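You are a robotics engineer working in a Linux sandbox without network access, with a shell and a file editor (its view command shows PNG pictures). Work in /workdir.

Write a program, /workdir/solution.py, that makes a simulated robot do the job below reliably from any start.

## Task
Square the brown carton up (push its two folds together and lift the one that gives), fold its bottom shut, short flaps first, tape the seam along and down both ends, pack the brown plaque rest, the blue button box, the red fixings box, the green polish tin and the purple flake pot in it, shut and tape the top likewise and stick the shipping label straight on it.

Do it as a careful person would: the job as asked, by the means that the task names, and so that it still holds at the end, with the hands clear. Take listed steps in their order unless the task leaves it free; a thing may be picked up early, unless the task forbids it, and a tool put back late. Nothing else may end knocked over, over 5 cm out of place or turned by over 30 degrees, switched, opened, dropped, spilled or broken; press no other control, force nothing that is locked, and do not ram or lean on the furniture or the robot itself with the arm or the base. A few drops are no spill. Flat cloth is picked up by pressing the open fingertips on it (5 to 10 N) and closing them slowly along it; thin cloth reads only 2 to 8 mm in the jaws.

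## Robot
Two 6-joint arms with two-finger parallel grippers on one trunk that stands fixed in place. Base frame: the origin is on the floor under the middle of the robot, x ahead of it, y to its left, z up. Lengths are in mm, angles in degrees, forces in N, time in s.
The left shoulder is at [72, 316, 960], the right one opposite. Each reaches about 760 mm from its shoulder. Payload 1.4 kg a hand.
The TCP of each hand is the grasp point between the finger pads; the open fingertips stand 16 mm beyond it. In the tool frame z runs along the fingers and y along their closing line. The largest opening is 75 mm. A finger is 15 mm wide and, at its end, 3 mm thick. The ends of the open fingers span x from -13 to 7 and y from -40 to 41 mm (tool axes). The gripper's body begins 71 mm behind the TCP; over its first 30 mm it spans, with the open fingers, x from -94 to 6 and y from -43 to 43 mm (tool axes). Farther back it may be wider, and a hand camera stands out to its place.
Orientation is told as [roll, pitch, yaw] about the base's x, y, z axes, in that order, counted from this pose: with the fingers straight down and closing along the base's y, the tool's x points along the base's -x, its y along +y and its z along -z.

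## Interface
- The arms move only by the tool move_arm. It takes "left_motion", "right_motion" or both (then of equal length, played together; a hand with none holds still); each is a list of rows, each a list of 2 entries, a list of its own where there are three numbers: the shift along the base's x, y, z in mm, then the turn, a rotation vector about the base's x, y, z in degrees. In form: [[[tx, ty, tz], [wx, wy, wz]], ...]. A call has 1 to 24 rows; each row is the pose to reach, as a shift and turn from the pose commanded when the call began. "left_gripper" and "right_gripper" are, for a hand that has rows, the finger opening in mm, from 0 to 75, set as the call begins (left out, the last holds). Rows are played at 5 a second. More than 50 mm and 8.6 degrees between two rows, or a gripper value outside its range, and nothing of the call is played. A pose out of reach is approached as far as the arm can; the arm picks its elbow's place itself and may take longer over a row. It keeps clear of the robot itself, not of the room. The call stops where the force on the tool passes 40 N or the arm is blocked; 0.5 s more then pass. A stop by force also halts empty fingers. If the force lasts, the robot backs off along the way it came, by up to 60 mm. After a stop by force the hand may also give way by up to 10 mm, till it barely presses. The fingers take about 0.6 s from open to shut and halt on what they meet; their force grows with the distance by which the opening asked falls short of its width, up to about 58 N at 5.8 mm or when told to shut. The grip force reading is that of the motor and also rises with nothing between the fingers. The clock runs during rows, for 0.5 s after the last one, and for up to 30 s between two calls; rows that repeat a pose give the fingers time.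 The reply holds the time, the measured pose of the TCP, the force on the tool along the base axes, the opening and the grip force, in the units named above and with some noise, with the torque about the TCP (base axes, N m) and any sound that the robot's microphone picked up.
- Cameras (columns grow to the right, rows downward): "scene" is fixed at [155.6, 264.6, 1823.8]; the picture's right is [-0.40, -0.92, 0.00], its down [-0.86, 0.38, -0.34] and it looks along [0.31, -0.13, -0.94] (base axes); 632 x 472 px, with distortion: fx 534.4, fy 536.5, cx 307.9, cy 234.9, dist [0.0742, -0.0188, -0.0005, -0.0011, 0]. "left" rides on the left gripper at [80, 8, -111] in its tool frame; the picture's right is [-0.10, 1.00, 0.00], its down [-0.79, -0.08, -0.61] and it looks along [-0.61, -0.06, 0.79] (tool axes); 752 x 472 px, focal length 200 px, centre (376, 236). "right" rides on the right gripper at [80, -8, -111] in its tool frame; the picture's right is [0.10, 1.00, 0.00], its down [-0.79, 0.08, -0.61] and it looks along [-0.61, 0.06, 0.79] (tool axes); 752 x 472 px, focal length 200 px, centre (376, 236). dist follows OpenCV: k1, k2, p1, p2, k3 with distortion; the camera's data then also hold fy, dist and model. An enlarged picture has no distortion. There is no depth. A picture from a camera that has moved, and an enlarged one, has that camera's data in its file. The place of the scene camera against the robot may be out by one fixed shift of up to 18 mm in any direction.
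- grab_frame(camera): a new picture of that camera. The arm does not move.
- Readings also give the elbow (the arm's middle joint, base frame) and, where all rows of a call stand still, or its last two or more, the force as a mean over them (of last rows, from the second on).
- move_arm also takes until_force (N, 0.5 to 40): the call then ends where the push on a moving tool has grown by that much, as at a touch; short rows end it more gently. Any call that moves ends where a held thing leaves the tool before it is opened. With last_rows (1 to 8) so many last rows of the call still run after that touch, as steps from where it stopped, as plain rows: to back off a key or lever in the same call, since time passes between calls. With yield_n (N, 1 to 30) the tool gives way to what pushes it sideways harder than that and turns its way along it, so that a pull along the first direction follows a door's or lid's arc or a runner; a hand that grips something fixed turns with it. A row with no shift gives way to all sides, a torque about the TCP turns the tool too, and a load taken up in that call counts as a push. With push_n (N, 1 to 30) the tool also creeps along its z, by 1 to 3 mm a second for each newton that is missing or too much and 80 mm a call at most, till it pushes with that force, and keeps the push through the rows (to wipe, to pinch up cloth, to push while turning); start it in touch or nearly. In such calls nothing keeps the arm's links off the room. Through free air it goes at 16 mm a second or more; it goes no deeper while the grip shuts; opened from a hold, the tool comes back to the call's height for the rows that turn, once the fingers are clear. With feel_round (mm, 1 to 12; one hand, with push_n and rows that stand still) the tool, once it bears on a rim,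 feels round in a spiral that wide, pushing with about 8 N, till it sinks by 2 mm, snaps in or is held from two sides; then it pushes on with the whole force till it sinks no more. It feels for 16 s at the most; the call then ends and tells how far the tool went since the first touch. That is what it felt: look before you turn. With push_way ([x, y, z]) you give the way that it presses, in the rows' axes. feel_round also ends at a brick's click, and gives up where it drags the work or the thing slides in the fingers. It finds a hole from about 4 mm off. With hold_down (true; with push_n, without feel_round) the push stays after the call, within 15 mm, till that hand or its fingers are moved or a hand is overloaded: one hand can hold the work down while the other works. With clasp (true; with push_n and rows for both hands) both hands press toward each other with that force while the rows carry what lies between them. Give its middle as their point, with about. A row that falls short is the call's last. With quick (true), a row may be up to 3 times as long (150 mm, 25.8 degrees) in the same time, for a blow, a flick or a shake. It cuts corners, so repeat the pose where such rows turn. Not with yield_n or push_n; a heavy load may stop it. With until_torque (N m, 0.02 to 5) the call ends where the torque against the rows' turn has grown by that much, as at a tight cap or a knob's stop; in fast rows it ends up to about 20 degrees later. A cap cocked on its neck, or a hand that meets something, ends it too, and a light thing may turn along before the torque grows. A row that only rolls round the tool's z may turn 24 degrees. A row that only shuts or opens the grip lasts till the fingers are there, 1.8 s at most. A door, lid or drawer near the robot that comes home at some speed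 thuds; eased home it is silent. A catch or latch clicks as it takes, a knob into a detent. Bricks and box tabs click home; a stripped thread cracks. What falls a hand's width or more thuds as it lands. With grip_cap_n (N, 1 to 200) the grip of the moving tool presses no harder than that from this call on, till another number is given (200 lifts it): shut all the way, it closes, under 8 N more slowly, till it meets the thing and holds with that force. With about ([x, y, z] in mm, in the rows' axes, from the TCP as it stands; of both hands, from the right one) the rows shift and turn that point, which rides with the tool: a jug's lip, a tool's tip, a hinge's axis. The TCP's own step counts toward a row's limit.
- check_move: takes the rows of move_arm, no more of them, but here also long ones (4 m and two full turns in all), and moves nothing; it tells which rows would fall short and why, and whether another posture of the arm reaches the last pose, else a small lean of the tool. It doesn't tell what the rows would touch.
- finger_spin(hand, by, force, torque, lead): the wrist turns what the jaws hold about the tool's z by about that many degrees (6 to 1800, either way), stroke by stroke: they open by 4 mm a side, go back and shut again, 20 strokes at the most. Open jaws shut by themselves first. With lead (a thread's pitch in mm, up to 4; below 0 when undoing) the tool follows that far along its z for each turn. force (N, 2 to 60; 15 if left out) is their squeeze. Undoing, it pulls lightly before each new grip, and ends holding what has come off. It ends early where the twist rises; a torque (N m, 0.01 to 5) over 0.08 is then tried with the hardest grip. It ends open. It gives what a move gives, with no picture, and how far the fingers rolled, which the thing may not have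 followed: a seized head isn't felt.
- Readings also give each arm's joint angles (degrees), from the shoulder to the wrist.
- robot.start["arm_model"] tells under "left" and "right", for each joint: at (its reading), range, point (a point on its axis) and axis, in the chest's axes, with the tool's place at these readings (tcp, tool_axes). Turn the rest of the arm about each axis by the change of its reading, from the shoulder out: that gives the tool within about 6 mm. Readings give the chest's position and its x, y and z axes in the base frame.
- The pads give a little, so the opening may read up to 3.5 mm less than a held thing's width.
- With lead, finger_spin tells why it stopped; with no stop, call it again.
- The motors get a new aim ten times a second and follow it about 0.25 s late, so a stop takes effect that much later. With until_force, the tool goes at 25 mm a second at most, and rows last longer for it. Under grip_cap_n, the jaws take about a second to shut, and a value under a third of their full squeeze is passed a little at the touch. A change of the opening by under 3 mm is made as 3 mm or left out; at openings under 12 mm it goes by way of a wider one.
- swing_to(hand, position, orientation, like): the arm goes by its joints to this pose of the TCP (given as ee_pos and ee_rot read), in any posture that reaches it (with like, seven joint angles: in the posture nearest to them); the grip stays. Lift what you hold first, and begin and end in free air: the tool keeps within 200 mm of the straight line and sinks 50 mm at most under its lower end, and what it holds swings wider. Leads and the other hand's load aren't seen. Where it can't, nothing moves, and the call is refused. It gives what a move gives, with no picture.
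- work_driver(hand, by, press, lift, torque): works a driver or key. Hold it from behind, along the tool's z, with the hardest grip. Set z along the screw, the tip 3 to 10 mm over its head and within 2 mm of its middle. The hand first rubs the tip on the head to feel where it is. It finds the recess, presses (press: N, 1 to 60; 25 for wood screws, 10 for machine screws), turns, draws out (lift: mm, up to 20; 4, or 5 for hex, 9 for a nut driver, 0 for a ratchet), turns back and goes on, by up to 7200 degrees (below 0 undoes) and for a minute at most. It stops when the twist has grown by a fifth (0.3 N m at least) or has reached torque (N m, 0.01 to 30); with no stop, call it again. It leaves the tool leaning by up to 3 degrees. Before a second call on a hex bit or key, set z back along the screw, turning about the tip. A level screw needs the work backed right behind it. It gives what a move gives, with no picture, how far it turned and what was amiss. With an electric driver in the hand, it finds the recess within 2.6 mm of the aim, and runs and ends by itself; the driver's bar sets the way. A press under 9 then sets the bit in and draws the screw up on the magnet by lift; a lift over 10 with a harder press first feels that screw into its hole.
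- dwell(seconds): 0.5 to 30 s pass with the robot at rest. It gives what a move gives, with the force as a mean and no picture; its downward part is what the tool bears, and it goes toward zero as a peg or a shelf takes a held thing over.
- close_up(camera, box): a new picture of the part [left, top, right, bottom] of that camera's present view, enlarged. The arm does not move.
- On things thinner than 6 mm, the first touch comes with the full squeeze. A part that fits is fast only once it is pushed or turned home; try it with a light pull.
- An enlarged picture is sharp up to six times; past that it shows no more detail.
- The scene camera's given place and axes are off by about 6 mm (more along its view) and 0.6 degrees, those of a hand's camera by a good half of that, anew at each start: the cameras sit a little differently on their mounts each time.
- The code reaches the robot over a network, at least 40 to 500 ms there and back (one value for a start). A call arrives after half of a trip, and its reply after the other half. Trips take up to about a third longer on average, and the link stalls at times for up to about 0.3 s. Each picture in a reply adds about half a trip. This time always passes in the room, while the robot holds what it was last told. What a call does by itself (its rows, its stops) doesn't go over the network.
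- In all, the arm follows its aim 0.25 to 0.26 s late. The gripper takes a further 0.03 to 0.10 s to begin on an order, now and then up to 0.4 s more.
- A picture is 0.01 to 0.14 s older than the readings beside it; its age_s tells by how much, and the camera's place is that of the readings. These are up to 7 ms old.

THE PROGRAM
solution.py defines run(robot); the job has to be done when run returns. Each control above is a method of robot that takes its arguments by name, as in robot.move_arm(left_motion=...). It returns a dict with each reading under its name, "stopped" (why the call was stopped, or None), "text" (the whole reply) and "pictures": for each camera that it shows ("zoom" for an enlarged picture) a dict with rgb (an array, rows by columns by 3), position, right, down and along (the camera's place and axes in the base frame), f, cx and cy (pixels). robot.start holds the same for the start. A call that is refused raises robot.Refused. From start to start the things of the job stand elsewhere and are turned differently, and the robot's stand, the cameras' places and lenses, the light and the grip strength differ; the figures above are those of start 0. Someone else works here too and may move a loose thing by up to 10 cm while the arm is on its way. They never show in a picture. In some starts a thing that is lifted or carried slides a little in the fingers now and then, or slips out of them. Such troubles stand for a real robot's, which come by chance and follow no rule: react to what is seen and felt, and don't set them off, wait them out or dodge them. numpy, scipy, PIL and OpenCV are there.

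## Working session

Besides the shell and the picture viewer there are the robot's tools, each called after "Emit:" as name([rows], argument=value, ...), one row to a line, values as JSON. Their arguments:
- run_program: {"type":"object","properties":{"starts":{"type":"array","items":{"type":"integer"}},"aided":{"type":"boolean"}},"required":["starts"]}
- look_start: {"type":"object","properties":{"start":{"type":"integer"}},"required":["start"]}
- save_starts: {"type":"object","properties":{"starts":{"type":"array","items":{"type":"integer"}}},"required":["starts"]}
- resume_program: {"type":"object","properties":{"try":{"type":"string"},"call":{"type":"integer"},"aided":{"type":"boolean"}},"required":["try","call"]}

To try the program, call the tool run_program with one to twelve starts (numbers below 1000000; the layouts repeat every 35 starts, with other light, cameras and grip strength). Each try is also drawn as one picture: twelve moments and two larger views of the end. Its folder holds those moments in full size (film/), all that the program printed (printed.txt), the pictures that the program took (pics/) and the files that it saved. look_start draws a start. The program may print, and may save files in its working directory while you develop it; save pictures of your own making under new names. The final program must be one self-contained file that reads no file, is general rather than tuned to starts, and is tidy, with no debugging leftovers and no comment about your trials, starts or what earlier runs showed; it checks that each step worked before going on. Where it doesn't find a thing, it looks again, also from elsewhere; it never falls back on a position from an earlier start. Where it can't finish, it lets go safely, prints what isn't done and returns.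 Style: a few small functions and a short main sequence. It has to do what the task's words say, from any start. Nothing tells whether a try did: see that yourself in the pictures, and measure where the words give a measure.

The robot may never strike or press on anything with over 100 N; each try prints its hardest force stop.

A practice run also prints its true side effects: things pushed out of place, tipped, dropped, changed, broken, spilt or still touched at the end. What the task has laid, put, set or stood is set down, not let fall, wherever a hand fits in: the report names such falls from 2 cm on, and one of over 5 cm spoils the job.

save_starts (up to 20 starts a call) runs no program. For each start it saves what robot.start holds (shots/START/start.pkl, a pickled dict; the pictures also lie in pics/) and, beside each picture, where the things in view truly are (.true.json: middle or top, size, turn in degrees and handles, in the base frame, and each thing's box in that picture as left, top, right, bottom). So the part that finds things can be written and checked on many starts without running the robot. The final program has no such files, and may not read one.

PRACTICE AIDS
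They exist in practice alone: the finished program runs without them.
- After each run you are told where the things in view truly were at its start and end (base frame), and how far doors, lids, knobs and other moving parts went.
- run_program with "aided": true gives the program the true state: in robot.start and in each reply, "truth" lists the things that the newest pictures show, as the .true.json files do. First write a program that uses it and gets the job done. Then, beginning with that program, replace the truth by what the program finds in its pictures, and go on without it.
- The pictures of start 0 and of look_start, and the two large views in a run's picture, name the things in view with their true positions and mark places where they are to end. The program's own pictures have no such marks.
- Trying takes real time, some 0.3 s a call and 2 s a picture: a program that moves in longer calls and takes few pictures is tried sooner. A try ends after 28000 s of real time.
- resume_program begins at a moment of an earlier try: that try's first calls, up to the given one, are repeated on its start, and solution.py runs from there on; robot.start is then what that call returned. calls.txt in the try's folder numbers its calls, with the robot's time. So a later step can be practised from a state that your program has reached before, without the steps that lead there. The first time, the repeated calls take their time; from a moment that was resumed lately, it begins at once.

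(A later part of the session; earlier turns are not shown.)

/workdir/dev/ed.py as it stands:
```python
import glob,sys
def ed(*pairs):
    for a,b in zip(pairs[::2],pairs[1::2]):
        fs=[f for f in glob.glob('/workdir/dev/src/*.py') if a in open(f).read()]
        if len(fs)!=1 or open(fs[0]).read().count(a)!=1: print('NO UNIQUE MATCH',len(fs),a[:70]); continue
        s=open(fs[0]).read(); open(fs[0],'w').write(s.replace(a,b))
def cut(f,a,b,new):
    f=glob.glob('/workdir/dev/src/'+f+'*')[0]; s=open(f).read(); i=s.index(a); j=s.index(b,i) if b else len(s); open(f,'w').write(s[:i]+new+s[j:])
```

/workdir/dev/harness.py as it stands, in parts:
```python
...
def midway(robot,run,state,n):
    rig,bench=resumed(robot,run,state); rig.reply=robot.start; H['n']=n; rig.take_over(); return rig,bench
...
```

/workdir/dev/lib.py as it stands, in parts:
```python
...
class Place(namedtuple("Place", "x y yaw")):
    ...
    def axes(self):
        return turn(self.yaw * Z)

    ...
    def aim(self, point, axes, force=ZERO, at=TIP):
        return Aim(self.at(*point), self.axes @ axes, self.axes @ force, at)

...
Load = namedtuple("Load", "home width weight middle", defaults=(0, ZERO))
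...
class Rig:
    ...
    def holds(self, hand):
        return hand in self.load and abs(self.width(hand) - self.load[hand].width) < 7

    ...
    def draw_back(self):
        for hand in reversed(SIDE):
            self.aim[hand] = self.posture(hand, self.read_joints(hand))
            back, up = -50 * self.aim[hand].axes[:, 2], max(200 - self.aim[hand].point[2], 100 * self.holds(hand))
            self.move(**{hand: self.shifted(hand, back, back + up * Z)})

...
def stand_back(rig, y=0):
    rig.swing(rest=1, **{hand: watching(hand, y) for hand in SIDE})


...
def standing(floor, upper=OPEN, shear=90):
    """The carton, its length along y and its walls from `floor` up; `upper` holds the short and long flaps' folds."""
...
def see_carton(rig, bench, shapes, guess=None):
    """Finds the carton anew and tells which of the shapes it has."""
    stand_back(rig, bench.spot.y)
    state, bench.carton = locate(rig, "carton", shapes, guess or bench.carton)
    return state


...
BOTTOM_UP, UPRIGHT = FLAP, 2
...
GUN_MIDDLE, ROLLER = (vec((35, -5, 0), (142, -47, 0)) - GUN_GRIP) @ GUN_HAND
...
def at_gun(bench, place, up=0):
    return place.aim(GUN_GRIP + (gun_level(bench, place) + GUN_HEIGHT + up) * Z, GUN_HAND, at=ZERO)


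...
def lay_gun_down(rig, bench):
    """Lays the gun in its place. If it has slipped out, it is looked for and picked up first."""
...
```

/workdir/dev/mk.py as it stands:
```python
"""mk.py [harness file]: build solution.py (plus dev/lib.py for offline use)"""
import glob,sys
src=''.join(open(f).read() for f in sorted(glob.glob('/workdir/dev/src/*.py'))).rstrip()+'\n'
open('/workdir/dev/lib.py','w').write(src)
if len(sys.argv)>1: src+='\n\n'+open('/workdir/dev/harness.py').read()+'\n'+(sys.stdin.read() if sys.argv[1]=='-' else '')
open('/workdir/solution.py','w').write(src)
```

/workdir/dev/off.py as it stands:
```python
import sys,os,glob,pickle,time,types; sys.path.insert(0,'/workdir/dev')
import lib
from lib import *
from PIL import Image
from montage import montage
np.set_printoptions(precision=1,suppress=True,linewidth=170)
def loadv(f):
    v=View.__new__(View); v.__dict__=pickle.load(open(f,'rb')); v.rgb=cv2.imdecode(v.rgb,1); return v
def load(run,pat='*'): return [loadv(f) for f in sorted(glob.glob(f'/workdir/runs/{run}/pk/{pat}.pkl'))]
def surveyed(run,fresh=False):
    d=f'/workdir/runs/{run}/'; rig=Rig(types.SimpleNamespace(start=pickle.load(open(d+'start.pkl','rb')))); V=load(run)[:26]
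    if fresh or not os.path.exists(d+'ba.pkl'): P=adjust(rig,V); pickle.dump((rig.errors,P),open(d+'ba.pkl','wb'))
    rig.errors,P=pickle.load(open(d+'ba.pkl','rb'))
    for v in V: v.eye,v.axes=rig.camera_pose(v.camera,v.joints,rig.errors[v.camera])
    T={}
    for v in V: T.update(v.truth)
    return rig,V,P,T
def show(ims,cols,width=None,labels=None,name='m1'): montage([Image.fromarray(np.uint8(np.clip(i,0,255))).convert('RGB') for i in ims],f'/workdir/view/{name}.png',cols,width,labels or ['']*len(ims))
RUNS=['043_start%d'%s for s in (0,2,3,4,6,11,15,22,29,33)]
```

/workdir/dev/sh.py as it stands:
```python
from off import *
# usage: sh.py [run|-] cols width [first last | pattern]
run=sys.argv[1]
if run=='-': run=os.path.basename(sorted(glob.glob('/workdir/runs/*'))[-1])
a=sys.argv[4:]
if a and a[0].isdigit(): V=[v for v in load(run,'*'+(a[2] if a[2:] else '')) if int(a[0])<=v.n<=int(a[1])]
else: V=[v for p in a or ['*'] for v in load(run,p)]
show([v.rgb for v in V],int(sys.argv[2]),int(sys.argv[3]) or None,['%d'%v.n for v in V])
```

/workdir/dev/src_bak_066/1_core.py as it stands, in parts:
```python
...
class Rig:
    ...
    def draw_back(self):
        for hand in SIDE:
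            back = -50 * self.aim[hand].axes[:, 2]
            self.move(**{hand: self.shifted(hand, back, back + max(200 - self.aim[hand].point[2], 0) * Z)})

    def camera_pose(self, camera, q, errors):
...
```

```bash
cd /workdir; ./L . | cut -c1-170; cd dev; python sh.py 088_start57 4 380 '14*' '15[0-6]*'
```

```text
## 088_start57
   snap 142  true [456 -17 876] yaw -170 tilt 90 bb53 fb69 ft2 lb89 rb89 rw87
    . 143 t337 main:1595 l [439   9 236] e[ 109 -261 -134] F[ 0 -1  1] w54 r [ 377 -263  257] e[  54  -17 -113] F[ 0 -1 -2] w55
   snap 144  true [458  26 876] yaw -171 tilt 90 bb42 fb74 lb89 rb89 rw87
    . 145 t339 main:1595 l [443  38 249] e[ 113 -232 -121] F[ 0 -1  0] w55 r [ 374 -260  269] e[  52  -14 -101] F[ 1 -1 -2] w55
   snap 146  true [465  51 876] yaw -172 tilt 90 bb42 fb65 lb89 rb89 rw87
    . 147 t340 main:1595 l [443  68 259] e[ 113 -202 -111] F[0 0 0] w55 r [ 371 -257  281] e[ 48 -12 -89] F[ 0  0 -1] w55
   snap 148  true [470  74 876] yaw -174 tilt 90 bb42 fb55 ft2 lb89 rb89 rw87
    . 149 t341 main:1595 l [442  99 270] e[ 112 -171 -100] F[ 0 -1 -1] w55 r [ 367 -255  293] e[ 44  -9 -77] F[ 0  0 -2] w55
   snap 150  true [470  81 876] yaw -174 tilt 90 bb42 fb52 ft1 lb89 rb89 rw87
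    . 151 t343 main:1595 l [435 128 282] e[ 105 -142  -88] F[ 0  0 -1] w55 r [ 363 -252  305] e[ 40  -7 -65] F[0 0 0] w55
   snap 152  true [470  81 876] yaw -174 tilt 90 bb42 fb52 ft1 lb89 rb89 rw87
    . 153 t344 main:1595 l [425 156 297] e[  95 -114  -73] F[ 0  0 -2] w55 r [ 358 -250  316] e[ 35  -5 -54] F[ 1 -1 -1] w55
   snap 154  true [470  81 876] yaw -174 tilt 90 bb42 fb52 ft1 lb89 rb89 rw87
    . 155 t346 main:1595 l [413 184 310] e[ 83 -86 -60] F[0 1 0] w55 r [ 352 -250  327] e[ 30  -4 -43] F[ 0  0 -1] w55
   snap 156  true [470  81 876] yaw -174 tilt 90 bb42 fb52 ft1 lb89 rb89 rw87
    . 157 t347 main:1595 l [396 211 323] e[ 66 -59 -47] F[-1  0 -2] w55 r [ 345 -247  338] e[ 22  -2 -32] F[ 1  0 -1] w55
   snap 158  true [470  81 876] yaw -174 tilt 90 bb42 fb52 ft1 lb89 rb89 rw87
    . 159 t348 main:1595 l [379 233 338] e[ 49 -37 -32] F[ 0  0 -1] w55 r [ 339 -246  348] e[ 16   0 -22] F[ 0 -1 -2] w55
   snap 160  true [470  81 876] yaw -174 tilt 90 bb42 fb52 ft1 lb89 rb89 rw87
    . 161 t350 main:1595 l [358 252 351] e[ 28 -18 -19] F[ 1  0 -1] w55 r [ 333 -245  359] e[ 10   1 -11] F[ 0 -1 -1] w55
   snap 162  true [470  81 876] yaw -174 tilt 90 bb42 fb52 ft1 lb89 rb89 rw87
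    . 163 t351 main:1595 l [334 270 363] e[ 4  0 -7] F[ 0 -1 -2] w55 r [ 326 -244  369] e[ 3  2 -1] F[ 1  0 -1] w55
   snap 164  true [470  81 876] yaw -174 tilt 90 bb42 fb52 ft1 lb89 rb89 rw87
    . 165 t352 main:1595 l [330 271 362] e[ 0  1 -8] F[ 0  0 -1] w55 r [ 325 -244  369] e[ 2  1 -1] F[ 0  0 -2] w55
   snap 166  true [470  81 876] yaw -174 tilt 90 bb42 fb52 ft1 lb89 rb89 rw87
    . 167 t354 main:1595 l [330 271 362] e[ 0  1 -8] F[-1  0 -2] w55 r [ 324 -244  369] e[ 1  1 -1] F[-1 -1 -2] w55
   snap 168  true [470  81 876] yaw -174 tilt 90 bb42 fb52 ft1 lb89 rb89 rw87
== 170 t356 real 237 end
00:06:30
```

View /workdir/view/m1.png

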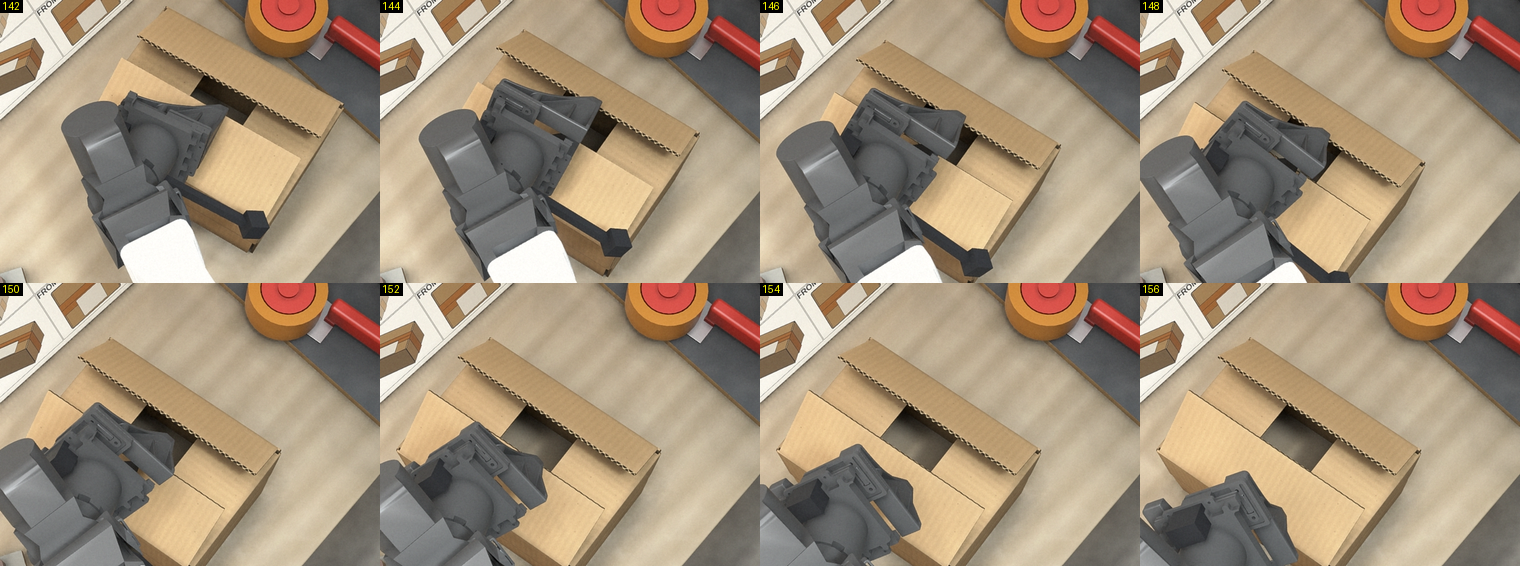

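```bash
cd /workdir/dev; python - <<'E'
from ed import *
ed('''            back, up = -50 * self.aim[hand].axes[:, 2], max(200 - self.aim[hand].point[2], 100 * self.holds(hand))
''','''            back = -50 * self.aim[hand].axes[:, 2]
            up = max(200 - self.aim[hand].point[2], 100 if self.holds(hand) else 55)
''')
E
python mk.py - <<'E'
def main(robot):
    rig,bench=midway(robot,'087_start57',131,139)
    rig.load['right']=Load(at_gun(bench, bench.gun), 22, 3.2, GUN_MIDDLE)
    rig.draw_back(); lay_gun_down(rig,bench)
    see_carton(rig,bench,{50:standing(BOTTOM_UP,(90,50))})
    rig.draw_back(); rig.draw_back(); stand_back(rig)
E
```

```text
(no output)
```

Emit:
resume_program(try="087_start57", call=139)

```text
start 57: the program ran to its end; ended at 389 s after 28 calls; force stops 0; side effects: none; picture: runs/089_start57/film.png
truly, at the start (base frame, mm): brown plaque rest middle [563.0, 353.0, 767.0], turned -121.0 degrees; brown carton inside top [435.0, 100.0, 828.0], turned -84.0 degrees; blue button box middle [379.0, 514.0, 769.0], turned -121.0 degrees; red fixings box middle [409.0, 398.0, 770.0], turned -121.0 degrees; green polish tin middle [519.0, 426.0, 766.0], turned -121.0 degrees; purple flake pot middle [465.0, 486.0, 774.0], turned -121.0 degrees; shipping label middle [396.0, -411.0, 830.0], turned -93.0 degrees; brown carton back bottom flap middle [403.0, -74.0, 752.0], turned to 0.0 degrees (shut 90.0, open 0.0); brown carton front bottom flap middle [386.0, 95.0, 742.0], turned to 0.0 degrees (shut 90.0, open 0.0); brown carton left bottom flap middle [386.0, 130.0, 749.0], turned to 0.0 degrees (shut 90.0, open 0.0); brown carton back wall middle [497.0, -65.0, 752.0], turned to 178.0 degrees (shut 90.0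, open 0.0); brown carton left wall middle [476.0, 139.0, 749.0], turned to 2.0 degrees (shut 90.0, open 0.0); red tape gun middle [449.0, -257.0, 784.0], turned -3.0 degrees; brown carton back top flap middle [590.0, -55.0, 752.0], turned to 0.0 degrees (shut 90.0, open 0.0); order board middle [456.0, 428.0, 747.0], turned -121.0 degrees; brown carton front top flap middle [573.0, 114.0, 742.0], turned to 0.0 degrees (shut 90.0, open 0.0)
truly, at the end (base frame, mm): brown carton middle [447.0, 64.0, 876.0], turned -170.0 degrees; brown plaque rest middle [563.0, 353.0, 767.0], turned -121.0 degrees; brown carton inside top [463.0, -21.0, 921.0], turned -170.0 degrees; blue button box middle [379.0, 514.0, 769.0], turned -121.0 degrees; red fixings box middle [409.0, 398.0, 770.0], turned -121.0 degrees; green polish tin middle [519.0, 426.0, 766.0], turned -121.0 degrees; purple flake pot middle [465.0, 486.0, 774.0], turned -121.0 degrees; shipping label middle [396.0, -411.0, 830.0], turned -93.0 degrees; brown carton back bottom flap middle [466.0, -73.0, 953.0], turned to 53.4 degrees (shut 90.0, open 0.0); brown carton right bottom flap middle [382.0, -37.0, 924.0], turned to 89.1 degrees (shut 90.0, open 0.0); brown carton front bottom flap middle [453.0, 30.0, 953.0], turned to 53.0 degrees (shut 90.0, open 0.0); brown carton back wall middle [472.0, -108.0, 876.0], turned to 92.3 degrees (shut 90.0, open 0.0); brown carton right wall middle [340.0, -44.0, 876.0], turned to 87.7 degrees (shut 90.0, open 0.0); label feeder middle [422.0, -413.0, 792.0], turned -93.0 degrees; red tape gun middle [448.0, -258.0, 784.0], turned -5.0 degrees; packing board middle [445.0, -342.0, 747.0], turned -93.0 degrees
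truly, parts that move: brown carton back bottom flap turns from 90 (shut) to 0 (open) degrees: 0 at the start, 0 to 90.3 on the way, 53.4 at the end; brown carton front bottom flap turns from 90 (shut) to 0 (open) degrees: 0 at the start, 0 to 90.3 on the way, 53 at the end; brown carton left bottom flap turns from 90 (shut) to 0 (open) degrees: 0 at the start, 0 to 145.1 on the way, 88.9 at the end; brown carton back wall turns from 90 (shut) to 0 (open) degrees: 178 at the start, 45 to 178 on the way, 92.3 at the end; brown carton left wall turns from 90 (shut) to 0 (open) degrees: 2 at the start, 2 to 135 on the way, 87.7 at the end; brown carton back top flap turns from 90 (shut) to 0 (open) degrees: 0 at the start, -0.7 to 3.4 on the way, -0.1 at the end; brown carton front top flap turns from 90 (shut) to 0 (open) degrees: 0 at the start, -1.8 to 1.8 on the way, 1.8 at the end; brown carton left top flap turns from 90 (shut) to 0 (open) degrees: 0 at the start, 0 to 1.3 on the way, 1.1 at the end
```

```bash
cd /workdir; ./L . | cut -c1-170
```

```text
## 089_start57
    . 140 t334 draw_back:425 r [ 384 -266  271] e[6 1 0] F[-1 -1 -1] w0
    . 141 t336 draw_back:425 l [434 -17 264] e[ 1  1 -7] F[ 1  0 -2] w0
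== 141 t336 real 252 lay_gun_down
    . 142 t340 lay_gun_down:1194 l [330 270 363] e[ 0  0 -7] F[ 0  0 -1] w55 r [ 325 -241  369] e[ 2  1 -1] F[ 0  0 -1] w55
SEE 146 t342 tape gun at rest [ 450.6 -245.8    3. ] off [17.2  6.2  8. ] s0.87 cpu10
    . 147 t354 home_in:816 r [ 395 -268  216] e[-1 -1  2] F[-2 -1  1] w55
SEE 148 t354 tape gun at rest [ 449.9 -245.8    3. ] off [-0.7  0.   0. ] s0.81 cpu1
    . 149 t357 approach_gun:1145 r [ 393 -267  110] e[-3 -1  1] F[0 0 2] w55
SEE 150 t357 tape gun at rest [ 447.9 -245.1    3.3] off [-2.   0.7  0.3] s0.62 cpu0
  STILL 150 True
    . 151 t360 grip_gun:1152 r [ 395 -267   46] e[-1  0  2] F[-1  1  2] w55
    . 152 t362 grip_gun:1153 r [ 395 -266   45] e[-1  1  1] F[0 0 6] w22
    . 153 t365 lift_gun:1158 r [ 396 -267  245] e[ 0 -1  1] F[ 0  0 -6] w22
    . 154 t366 put_back:390 r [ 442 -261  249] e[1 1 5] F[-3 -1 -6] w22
    . 155 t371 put_back:391 r [ 374 -266   51] e[-3 -1  5] F[-1 -1 -3] w22
    . 156 t372 put_back:393 r [ 375 -266   46] e[-2 -1  2] F[-4 -1  7] w22
    . 157 t374 put_back:394 r [ 376 -267   44] e[-1 -1  0] F[-1  0  1] w55
    . 158 t376 put_back:395 r [ 385 -265  212] e[ 8  0 -2] F[ 1  0 -1] w55
    . 159 t378 stand_back:599 l [331 303 370] e[1 2 0] F[ 0 -1  0] w55 r [ 332 -240  369] e[ 2 -1 -1] F[2 1 2] w55
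SEE 162 t378 carton 50 [445.8 -19.5 -79.7] off [-3.8 24.9  1.1] s0.82 cpu1
    . 163 t382 draw_back:425 r [ 313 -267  461] e[ 3 -1  0] F[ 0  1 -1] w55
    . 164 t384 draw_back:425 l [308 328 459] e[-1 -1 -3] F[ 0 -1 -2] w55
    . 165 t385 draw_back:425 r [ 281 -291  546] e[-1 -1 -2] F[0 0 0] w55
    . 166 t387 draw_back:425 l [273 343 543] e[ 0 -2 -3] F[ 1 -2 -1] w55
    . 167 t389 stand_back:599 l [328 268 372] e[-2 -2  2] F[0 0 1] w55 r [ 328 -271  369] e[-2 -1 -1] F[0 0 1] w55
== 167 t389 real 315 end
00:12:42
```

```bash
cd /workdir/dev; python mk.py; python -m pyflakes ../solution.py 2>&1 | head; awk 'length>120' ../solution.py | wc -l; grep -n "open(\|pickle\|import" ../solution.py; md5sum ../solution.py; cp -r src src_bak_090
```

```text
python3.13: No module named pyflakes
0
5:from collections import namedtuple
6:from contextlib import contextmanager, suppress
7:from functools import cached_property
9:import cv2
10:import numpy as np
11:from scipy.optimize import least_squares
12:from scipy.sparse import coo_matrix
13:from scipy.sparse.csgraph import connected_components
14:from scipy.spatial.transform import Rotation
72a787a5126cfcf11c15bbcd0fd19d84  ../solution.py
```

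Emit:
run_program(starts=[71,72,73,74,75,76,77,78,79,80,81,82])

```text
start 71: the program ran to its end; ended at 865 s after 391 calls; force stops 0; side effects: none; picture: runs/090_start71/film.png
truly, at the start (base frame, mm): brown carton middle [513.0, -15.0, 742.0], turned -87.0 degrees; brown plaque rest middle [583.0, 495.0, 767.0], turned -20.0 degrees; brown carton inside top [468.0, -18.0, 828.0], turned -87.0 degrees; blue button box middle [457.0, 286.0, 769.0], turned -20.0 degrees; red fixings box middle [567.0, 336.0, 770.0], turned -20.0 degrees; green polish tin middle [519.0, 439.0, 766.0], turned -20.0 degrees; purple flake pot middle [469.0, 375.0, 774.0], turned -20.0 degrees; shipping label middle [461.0, -527.0, 830.0], turned -91.0 degrees; label feeder middle [487.0, -527.0, 792.0], turned -91.0 degrees; red tape gun middle [507.0, -370.0, 784.0], turned -1.0 degrees; packing board middle [507.0, -455.0, 747.0], turned -91.0 degrees; brown carton back bottom flap middle [429.0, -190.0, 752.0], turned to 0.0 degrees (shut 90.0, open 0.0); order board middle [528.0, 377.0, 747.0], turned -20.0 degrees; brown carton back wall middle [523.0, -185.0, 752.0], turned to 178.0 degrees (shut 90.0, open 0.0)
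truly, at the end (base frame, mm): brown carton middle [492.0, -110.0, 792.0], turned -168.0 degrees; brown carton inside top [474.0, -25.0, 748.0], turned -168.0 degrees; blue button box middle [527.0, 13.0, 761.0], turned -170.0 degrees; red fixings box middle [404.0, -79.0, 762.0], turned -170.0 degrees; shipping label middle [479.0, -65.0, 845.0], turned -78.0 degrees; brown carton right top flap middle [397.0, -41.0, 839.0], turned to 90.0 degrees (shut 90.0, open 0.0); brown carton front top flap middle [483.0, -68.0, 843.0], turned to 90.2 degrees (shut 90.0, open 0.0); red tape gun middle [503.0, -372.0, 784.0], turned -3.0 degrees; brown carton right wall middle [355.0, -50.0, 792.0], turned to 89.8 degrees (shut 90.0, open 0.0); brown carton back top flap middle [465.0, 17.0, 843.0], turned to 90.2 degrees (shut 90.0, open 0.0); brown carton back wall middle [456.0, 60.0, 792.0], turned to 90.2 degrees (shut 90.0, open 0.0); label feeder middle [487.0, -527.0, 792.0], turned -91.0 degrees; order board middle [528.0, 377.0, 747.0], turned -20.0 degrees; packing board middle [507.0, -455.0, 747.0], turned -91.0 degrees; brown carton left top flap middle [551.0, -10.0, 839.0], turned to 90.0 degrees (shut 90.0, open 0.0)
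truly, parts that move: brown carton back bottom flap turns from 90 (shut) to 0 (open) degrees: 0 at the start, 0 to 90.3 on the way, 90 at the end; brown carton back wall turns from 90 (shut) to 0 (open) degrees: 178 at the start, 45 to 178 on the way, 90.2 at the end; brown carton back top flap turns from 90 (shut) to 0 (open) degrees: 0 at the start, -0.2 to 90.3 on the way, 90.2 at the end; brown carton right bottom flap turns from 90 (shut) to 0 (open) degrees: -0 at the start, -0 to 145.3 on the way, 89.7 at the end; brown carton front bottom flap turns from 90 (shut) to 0 (open) degrees: 0 at the start, 0 to 90.3 on the way, 90 at the end; brown carton left bottom flap turns from 90 (shut) to 0 (open) degrees: 0 at the start, 0 to 146.4 on the way, 89.7 at the end; brown carton left wall turns from 90 (shut) to 0 (open) degrees: 2 at the start, 2 to 120 on the way, 89.8 at the end; brown carton left top flap turns from 90 (shut) to 0 (open) degrees: 0 at the start, -77 to 137.2 on the way, 90 at the end
The carton is packed, taped and labelled.

start 72: the program ran to its end; ended at 819 s after 392 calls; force stops 0; side effects: none; picture: runs/090_start72/film.png
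truly, at the start (base frame, mm): brown carton middle [382.0, 37.0, 742.0], turned -107.0 degrees; brown plaque rest middle [500.0, 488.0, 767.0], turned -26.0 degrees; brown carton inside top [339.0, 50.0, 828.0], turned -107.0 degrees; blue button box middle [353.0, 293.0, 769.0], turned -26.0 degrees; red fixings box middle [467.0, 331.0, 770.0], turned -26.0 degrees; green polish tin middle [431.0, 439.0, 766.0], turned -26.0 degrees; purple flake pot middle [374.0, 381.0, 774.0], turned -26.0 degrees; shipping label middle [303.0, -522.0, 830.0], turned -93.0 degrees; brown carton front bottom flap middle [292.0, 64.0, 742.0], turned to 0.0 degrees (shut 90.0, open 0.0); brown carton left bottom flap middle [306.0, 97.0, 749.0], turned to 0.0 degrees (shut 90.0, open 0.0); brown carton back bottom flap middle [243.0, -98.0, 752.0], turned to 0.0 degrees (shut 90.0, open 0.0); brown carton left wall middle [392.0, 71.0, 749.0], turned to 2.0 degrees (shut 90.0, open 0.0); brown carton back wall middle [333.0, -125.0, 752.0], turned to 178.0 degrees (shut 90.0, open 0.0); brown carton right bottom flap middle [237.0, -133.0, 745.0], turned to -0.0 degrees (shut 90.0, open 0.0); brown carton front top flap middle [472.0, 10.0, 742.0], turned to 0.0 degrees (shut 90.0, open 0.0); brown carton left top flap middle [478.0, 45.0, 749.0], turned to 0.0 degrees (shut 90.0, open 0.0)
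truly, at the end (base frame, mm): brown carton middle [463.0, -125.0, 792.0], turned -167.0 degrees; brown carton inside top [444.0, -40.0, 748.0], turned -167.0 degrees; shipping label middle [450.0, -79.0, 845.0], turned -76.0 degrees; red tape gun middle [351.0, -372.0, 784.0], turned -6.0 degrees; brown carton right top flap middle [367.0, -58.0, 839.0], turned to 90.0 degrees (shut 90.0, open 0.0); brown carton front top flap middle [454.0, -83.0, 843.0], turned to 90.2 degrees (shut 90.0, open 0.0); brown carton right wall middle [325.0, -68.0, 792.0], turned to 89.8 degrees (shut 90.0, open 0.0); order board middle [433.0, 376.0, 747.0], turned -26.0 degrees; brown carton back top flap middle [434.0, 2.0, 843.0], turned to 90.2 degrees (shut 90.0, open 0.0); label feeder middle [329.0, -524.0, 792.0], turned -93.0 degrees; packing board middle [351.0, -453.0, 747.0], turned -93.0 degrees; brown carton back wall middle [424.0, 44.0, 792.0], turned to 90.2 degrees (shut 90.0, open 0.0); brown carton left top flap middle [520.0, -23.0, 839.0], turned to 90.0 degrees (shut 90.0, open 0.0); brown carton front bottom flap middle [454.0, -83.0, 742.0], turned to 90.0 degrees (shut 90.0, open 0.0)
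truly, parts that move: brown carton front bottom flap turns from 90 (shut) to 0 (open) degrees: 0 at the start, 0 to 90.3 on the way, 90 at the end; brown carton left bottom flap turns from 90 (shut) to 0 (open) degrees: 0 at the start, 0 to 143.9 on the way, 89.7 at the end; brown carton back bottom flap turns from 90 (shut) to 0 (open) degrees: 0 at the start, 0 to 90.3 on the way, 90 at the end; brown carton left wall turns from 90 (shut) to 0 (open) degrees: 2 at the start, 2 to 135 on the way, 89.8 at the end; brown carton back wall turns from 90 (shut) to 0 (open) degrees: 178 at the start, 45 to 178 on the way, 90.2 at the end; brown carton right bottom flap turns from 90 (shut) to 0 (open) degrees: -0 at the start, -0 to 143.4 on the way, 89.7 at the end; brown carton front top flap turns from 90 (shut) to 0 (open) degrees: 0 at the start, -2.9 to 90.3 on the way, 90.2 at the end; brown carton left top flap turns from 90 (shut) to 0 (open) degrees: 0 at the start, -72.1 to 137.2 on the way, 90 at the end
The carton is packed, taped and labelled.

start 73: the program ran to its end; ended at 657 s after 279 calls; force stops 0; side effects: none; picture: runs/090_start73/film.png
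truly, at the start (base frame, mm): brown carton middle [380.0, 44.0, 742.0], turned -100.0 degrees; brown plaque rest middle [475.0, 249.0, 767.0], turned 179.0 degrees; brown carton inside top [337.0, 52.0, 828.0], turned -100.0 degrees; blue button box middle [526.0, 488.0, 769.0], turned 179.0 degrees; red fixings box middle [439.0, 405.0, 770.0], turned 179.0 degrees; green polish tin middle [517.0, 323.0, 766.0], turned 179.0 degrees; purple flake pot middle [544.0, 399.0, 774.0], turned 179.0 degrees; shipping label middle [311.0, -512.0, 830.0], turned -90.0 degrees; brown carton back bottom flap middle [258.0, -106.0, 752.0], turned to 0.0 degrees (shut 90.0, open 0.0); brown carton back wall middle [350.0, -123.0, 752.0], turned to 178.0 degrees (shut 90.0, open 0.0); brown carton right bottom flap middle [256.0, -141.0, 745.0], turned to -0.0 degrees (shut 90.0, open 0.0); brown carton front bottom flap middle [288.0, 61.0, 742.0], turned to 0.0 degrees (shut 90.0, open 0.0); brown carton left bottom flap middle [298.0, 95.0, 749.0], turned to 0.0 degrees (shut 90.0, open 0.0); brown carton right wall middle [344.0, -158.0, 745.0], turned to 2.0 degrees (shut 90.0, open 0.0); brown carton left wall middle [387.0, 79.0, 749.0], turned to 2.0 degrees (shut 90.0, open 0.0); brown carton back top flap middle [443.0, -139.0, 752.0], turned to 0.0 degrees (shut 90.0, open 0.0)
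truly, at the end (base frame, mm): brown carton middle [518.0, -16.0, 792.0], turned -91.0 degrees; brown plaque rest middle [470.0, 15.0, 759.0], turned 90.0 degrees; brown carton inside top [431.0, -15.0, 748.0], turned -91.0 degrees; blue button box middle [526.0, 488.0, 769.0], turned 179.0 degrees; red fixings box middle [468.0, -92.0, 762.0], turned 90.0 degrees; green polish tin middle [406.0, -96.0, 758.0], turned 86.0 degrees; purple flake pot middle [614.0, 24.0, 759.0], turned -34.0 degrees; shipping label middle [311.0, -512.0, 830.0], turned -90.0 degrees; brown carton right top flap middle [431.0, -165.0, 873.0], turned to -38.0 degrees (shut 90.0, open 0.0); brown carton left top flap middle [432.0, 132.0, 873.0], turned to -38.3 degrees (shut 90.0, open 0.0); brown carton back top flap middle [345.0, -18.0, 886.0], turned to 1.1 degrees (shut 90.0, open 0.0); red tape gun middle [353.0, -358.0, 784.0], turned -1.0 degrees; brown carton right wall middle [430.0, -138.0, 792.0], turned to 88.7 degrees (shut 90.0, open 0.0); brown carton left wall middle [432.0, 105.0, 792.0], turned to 88.7 degrees (shut 90.0, open 0.0); brown carton front top flap middle [517.0, -16.0, 886.0], turned to 1.2 degrees (shut 90.0, open 0.0); label feeder middle [337.0, -512.0, 792.0], turned -90.0 degrees
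truly, parts that move: brown carton back bottom flap turns from 90 (shut) to 0 (open) degrees: 0 at the start, 0 to 90.3 on the way, 90 at the end; brown carton back wall turns from 90 (shut) to 0 (open) degrees: 178 at the start, 45 to 178 on the way, 91.3 at the end; brown carton right bottom flap turns from 90 (shut) to 0 (open) degrees: -0 at the start, -0 to 142.9 on the way, 89.8 at the end; brown carton front bottom flap turns from 90 (shut) to 0 (open) degrees: 0 at the start, 0 to 90.3 on the way, 90.1 at the end; brown carton left bottom flap turns from 90 (shut) to 0 (open) degrees: 0 at the start, 0 to 144.5 on the way, 89.8 at the end; brown carton right wall turns from 90 (shut) to 0 (open) degrees: 2 at the start, 2 to 135 on the way, 88.7 at the end; brown carton left wall turns from 90 (shut) to 0 (open) degrees: 2 at the start, 2 to 119.3 on the way, 88.7 at the end; brown carton back top flap turns from 90 (shut) to 0 (open) degrees: 0 at the start, -0.3 to 4 on the way, 1.1 at the end
Backing off: stopped in row 8 (left hand): the held thing left the tool; the commanded pose is now the measured one
Giving up: the purple flake pot is not to be seen. Not done: pack it, shut and tape its top, label it.

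start 74: the program ran to its end; ended at 1143 s after 483 calls; force stops 0; side effects: none; picture: runs/090_start74/film.png
truly, at the start (base frame, mm): brown carton middle [445.0, 123.0, 742.0], turned -94.0 degrees; brown plaque rest middle [736.0, 408.0, 767.0], turned -91.0 degrees; brown carton inside top [400.0, 126.0, 828.0], turned -94.0 degrees; blue button box middle [496.0, 458.0, 769.0], turned -91.0 degrees; red fixings box middle [580.0, 371.0, 770.0], turned -91.0 degrees; green polish tin middle [661.0, 450.0, 766.0], turned -91.0 degrees; purple flake pot middle [585.0, 476.0, 774.0], turned -91.0 degrees; shipping label middle [455.0, -414.0, 830.0], turned -88.0 degrees; brown carton back bottom flap middle [340.0, -41.0, 752.0], turned to 0.0 degrees (shut 90.0, open 0.0); brown carton back wall middle [434.0, -47.0, 752.0], turned to 178.0 degrees (shut 90.0, open 0.0); brown carton front bottom flap middle [351.0, 129.0, 742.0], turned to 0.0 degrees (shut 90.0, open 0.0); brown carton left bottom flap middle [357.0, 164.0, 749.0], turned to 0.0 degrees (shut 90.0, open 0.0); brown carton left wall middle [447.0, 158.0, 749.0], turned to 2.0 degrees (shut 90.0, open 0.0); brown carton back top flap middle [528.0, -53.0, 752.0], turned to 0.0 degrees (shut 90.0, open 0.0); brown carton front top flap middle [539.0, 117.0, 742.0], turned to 0.0 degrees (shut 90.0, open 0.0); red tape gun middle [493.0, -255.0, 784.0], turned 2.0 degrees
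truly, at the end (base frame, mm): brown carton middle [470.0, -127.0, 792.0], turned -168.0 degrees; brown plaque rest middle [490.0, -75.0, 759.0], turned 13.0 degrees; brown carton inside top [453.0, -42.0, 748.0], turned -168.0 degrees; shipping label middle [457.0, -80.0, 845.0], turned -77.0 degrees; brown carton right top flap middle [375.0, -58.0, 839.0], turned to 90.0 degrees (shut 90.0, open 0.0); brown carton front top flap middle [461.0, -85.0, 843.0], turned to 90.2 degrees (shut 90.0, open 0.0); brown carton right wall middle [333.0, -67.0, 792.0], turned to 89.8 degrees (shut 90.0, open 0.0); red tape gun middle [498.0, -253.0, 784.0], turned 0.0 degrees; brown carton back top flap middle [444.0, 0.0, 843.0], turned to 90.1 degrees (shut 90.0, open 0.0); label feeder middle [481.0, -413.0, 792.0], turned -88.0 degrees; brown carton left top flap middle [529.0, -27.0, 839.0], turned to 90.0 degrees (shut 90.0, open 0.0); packing board middle [498.0, -340.0, 747.0], turned -88.0 degrees; brown carton back wall middle [435.0, 43.0, 792.0], turned to 90.2 degrees (shut 90.0, open 0.0); brown carton front bottom flap middle [461.0, -85.0, 742.0], turned to 90.0 degrees (shut 90.0, open 0.0)
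truly, parts that move: brown carton back bottom flap turns from 90 (shut) to 0 (open) degrees: 0 at the start, 0 to 90.3 on the way, 90 at the end; brown carton back wall turns from 90 (shut) to 0 (open) degrees: 178 at the start, 45 to 178 on the way, 90.2 at the end; brown carton front bottom flap turns from 90 (shut) to 0 (open) degrees: 0 at the start, 0 to 90.3 on the way, 90 at the end; brown carton left bottom flap turns from 90 (shut) to 0 (open) degrees: 0 at the start, 0 to 143.6 on the way, 89.7 at the end; brown carton left wall turns from 90 (shut) to 0 (open) degrees: 2 at the start, 2 to 122.7 on the way, 89.8 at the end; brown carton back top flap turns from 90 (shut) to 0 (open) degrees: 0 at the start, 0 to 90.3 on the way, 90.1 at the end; brown carton front top flap turns from 90 (shut) to 0 (open) degrees: 0 at the start, -7.6 to 90.3 on the way, 90.2 at the end; brown carton left top flap turns from 90 (shut) to 0 (open) degrees: 0 at the start, -77.7 to 137.2 on the way, 90 at the end
Backing off: stopped in row 6 (left hand): the held thing left the tool; the commanded pose is now the measured one
The carton is packed, taped and labelled.

start 75: the program ran to its end; ended at 835 s after 384 calls; force stops 0; side effects: none; picture: runs/090_start75/film.png
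truly, at the start (base frame, mm): brown carton middle [356.0, 77.0, 742.0], turned -113.0 degrees; brown plaque rest middle [603.0, 349.0, 767.0], turned -101.0 degrees; brown carton inside top [315.0, 95.0, 828.0], turned -113.0 degrees; blue button box middle [376.0, 438.0, 769.0], turned -101.0 degrees; red fixings box middle [443.0, 339.0, 770.0], turned -101.0 degrees; green polish tin middle [537.0, 402.0, 766.0], turned -101.0 degrees; purple flake pot middle [466.0, 441.0, 774.0], turned -101.0 degrees; shipping label middle [301.0, -495.0, 830.0], turned -92.0 degrees; brown carton back wall middle [291.0, -79.0, 752.0], turned to 178.0 degrees (shut 90.0, open 0.0); brown carton back bottom flap middle [204.0, -43.0, 752.0], turned to 0.0 degrees (shut 90.0, open 0.0); brown carton front bottom flap middle [270.0, 113.0, 742.0], turned to 0.0 degrees (shut 90.0, open 0.0); brown carton left bottom flap middle [287.0, 144.0, 749.0], turned to 0.0 degrees (shut 90.0, open 0.0); brown carton left wall middle [370.0, 110.0, 749.0], turned to 2.0 degrees (shut 90.0, open 0.0); brown carton back top flap middle [377.0, -116.0, 752.0], turned to 0.0 degrees (shut 90.0, open 0.0); brown carton front top flap middle [443.0, 41.0, 742.0], turned to 0.0 degrees (shut 90.0, open 0.0); brown carton left top flap middle [453.0, 75.0, 749.0], turned to 0.0 degrees (shut 90.0, open 0.0)
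truly, at the end (base frame, mm): brown carton middle [463.0, -135.0, 792.0], turned -170.0 degrees; brown plaque rest middle [485.0, -80.0, 759.0], turned -170.0 degrees; brown carton inside top [448.0, -50.0, 748.0], turned -170.0 degrees; shipping label middle [449.0, -88.0, 845.0], turned -79.0 degrees; red tape gun middle [347.0, -343.0, 784.0], turned -3.0 degrees; brown carton right top flap middle [370.0, -63.0, 839.0], turned to 90.0 degrees (shut 90.0, open 0.0); brown carton front top flap middle [456.0, -92.0, 843.0], turned to 90.3 degrees (shut 90.0, open 0.0); label feeder middle [327.0, -496.0, 792.0], turned -92.0 degrees; brown carton right wall middle [328.0, -71.0, 792.0], turned to 89.8 degrees (shut 90.0, open 0.0); packing board middle [348.0, -424.0, 747.0], turned -92.0 degrees; brown carton back top flap middle [440.0, -7.0, 843.0], turned to 90.2 degrees (shut 90.0, open 0.0); order board middle [477.0, 383.0, 747.0], turned -101.0 degrees; brown carton back wall middle [432.0, 36.0, 792.0], turned to 90.2 degrees (shut 90.0, open 0.0); brown carton left top flap middle [525.0, -36.0, 839.0], turned to 90.0 degrees (shut 90.0, open 0.0); brown carton front bottom flap middle [456.0, -92.0, 742.0], turned to 90.0 degrees (shut 90.0, open 0.0)
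truly, parts that move: brown carton back wall turns from 90 (shut) to 0 (open) degrees: 178 at the start, 45 to 178 on the way, 90.2 at the end; brown carton back bottom flap turns from 90 (shut) to 0 (open) degrees: 0 at the start, 0 to 90.3 on the way, 90 at the end; brown carton front bottom flap turns from 90 (shut) to 0 (open) degrees: 0 at the start, 0 to 90.3 on the way, 90 at the end; brown carton left bottom flap turns from 90 (shut) to 0 (open) degrees: 0 at the start, 0 to 142.6 on the way, 89.7 at the end; brown carton left wall turns from 90 (shut) to 0 (open) degrees: 2 at the start, 2 to 118.7 on the way, 89.8 at the end; brown carton back top flap turns from 90 (shut) to 0 (open) degrees: 0 at the start, -0.4 to 90.3 on the way, 90.2 at the end; brown carton front top flap turns from 90 (shut) to 0 (open) degrees: 0 at the start, -5 to 90.3 on the way, 90.3 at the end; brown carton left top flap turns from 90 (shut) to 0 (open) degrees: 0 at the start, -73.9 to 137.2 on the way, 90 at the end
The carton is packed, taped and labelled.

start 76: the program ran to its end; ended at 854 s after 392 calls; force stops 0; side effects: none; picture: runs/090_start76/film.png
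truly, at the start (base frame, mm): brown carton middle [512.0, 27.0, 742.0], turned -89.0 degrees; brown plaque rest middle [486.0, 492.0, 767.0], turned 43.0 degrees; brown carton inside top [467.0, 27.0, 828.0], turned -89.0 degrees; blue button box middle [619.0, 287.0, 769.0], turned 43.0 degrees; red fixings box middle [622.0, 407.0, 770.0], turned 43.0 degrees; green polish tin middle [509.0, 410.0, 766.0], turned 43.0 degrees; purple flake pot middle [544.0, 337.0, 774.0], turned 43.0 degrees; shipping label middle [494.0, -530.0, 830.0], turned -92.0 degrees; label feeder middle [520.0, -531.0, 792.0], turned -92.0 degrees; red tape gun middle [544.0, -374.0, 784.0], turned -2.0 degrees; packing board middle [542.0, -460.0, 747.0], turned -92.0 degrees; brown carton right bottom flap middle [426.0, -179.0, 745.0], turned to -0.0 degrees (shut 90.0, open 0.0); brown carton back bottom flap middle [421.0, -144.0, 752.0], turned to 0.0 degrees (shut 90.0, open 0.0); brown carton back wall middle [515.0, -143.0, 752.0], turned to 178.0 degrees (shut 90.0, open 0.0)
truly, at the end (base frame, mm): brown carton middle [457.0, -122.0, 792.0], turned -168.0 degrees; brown carton inside top [440.0, -37.0, 748.0], turned -168.0 degrees; blue button box middle [491.0, 2.0, 761.0], turned -168.0 degrees; shipping label middle [445.0, -76.0, 845.0], turned -79.0 degrees; brown carton right top flap middle [363.0, -53.0, 839.0], turned to 90.0 degrees (shut 90.0, open 0.0); brown carton front top flap middle [449.0, -79.0, 843.0], turned to 90.3 degrees (shut 90.0, open 0.0); brown carton back top flap middle [430.0, 6.0, 843.0], turned to 90.2 degrees (shut 90.0, open 0.0); brown carton right wall middle [320.0, -62.0, 792.0], turned to 89.9 degrees (shut 90.0, open 0.0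); brown carton back wall middle [422.0, 48.0, 792.0], turned to 90.1 degrees (shut 90.0, open 0.0); red tape gun middle [544.0, -374.0, 784.0], turned -5.0 degrees; brown carton left top flap middle [516.0, -20.0, 839.0], turned to 90.0 degrees (shut 90.0, open 0.0)
truly, parts that move: brown carton right bottom flap turns from 90 (shut) to 0 (open) degrees: -0 at the start, -0 to 147.6 on the way, 89.7 at the end; brown carton back bottom flap turns from 90 (shut) to 0 (open) degrees: 0 at the start, 0 to 90.4 on the way, 90 at the end; brown carton back wall turns from 90 (shut) to 0 (open) degrees: 178 at the start, 45 to 178 on the way, 90.1 at the end; brown carton back top flap turns from 90 (shut) to 0 (open) degrees: 0 at the start, -0.4 to 90.3 on the way, 90.2 at the end; brown carton right wall turns from 90 (shut) to 0 (open) degrees: 2 at the start, 2 to 135 on the way, 89.9 at the end; brown carton left bottom flap turns from 90 (shut) to 0 (open) degrees: 0 at the start, 0 to 142.9 on the way, 89.7 at the end; brown carton left wall turns from 90 (shut) to 0 (open) degrees: 2 at the start, 2 to 117 on the way, 89.9 at the end; brown carton front bottom flap turns from 90 (shut) to 0 (open) degrees: 0 at the start, 0 to 90.3 on the way, 90 at the end
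The carton is packed, taped and labelled.

start 77: the program ran to its end; ended at 895 s after 418 calls; force stops 0; side effects: none; picture: runs/090_start77/film.png
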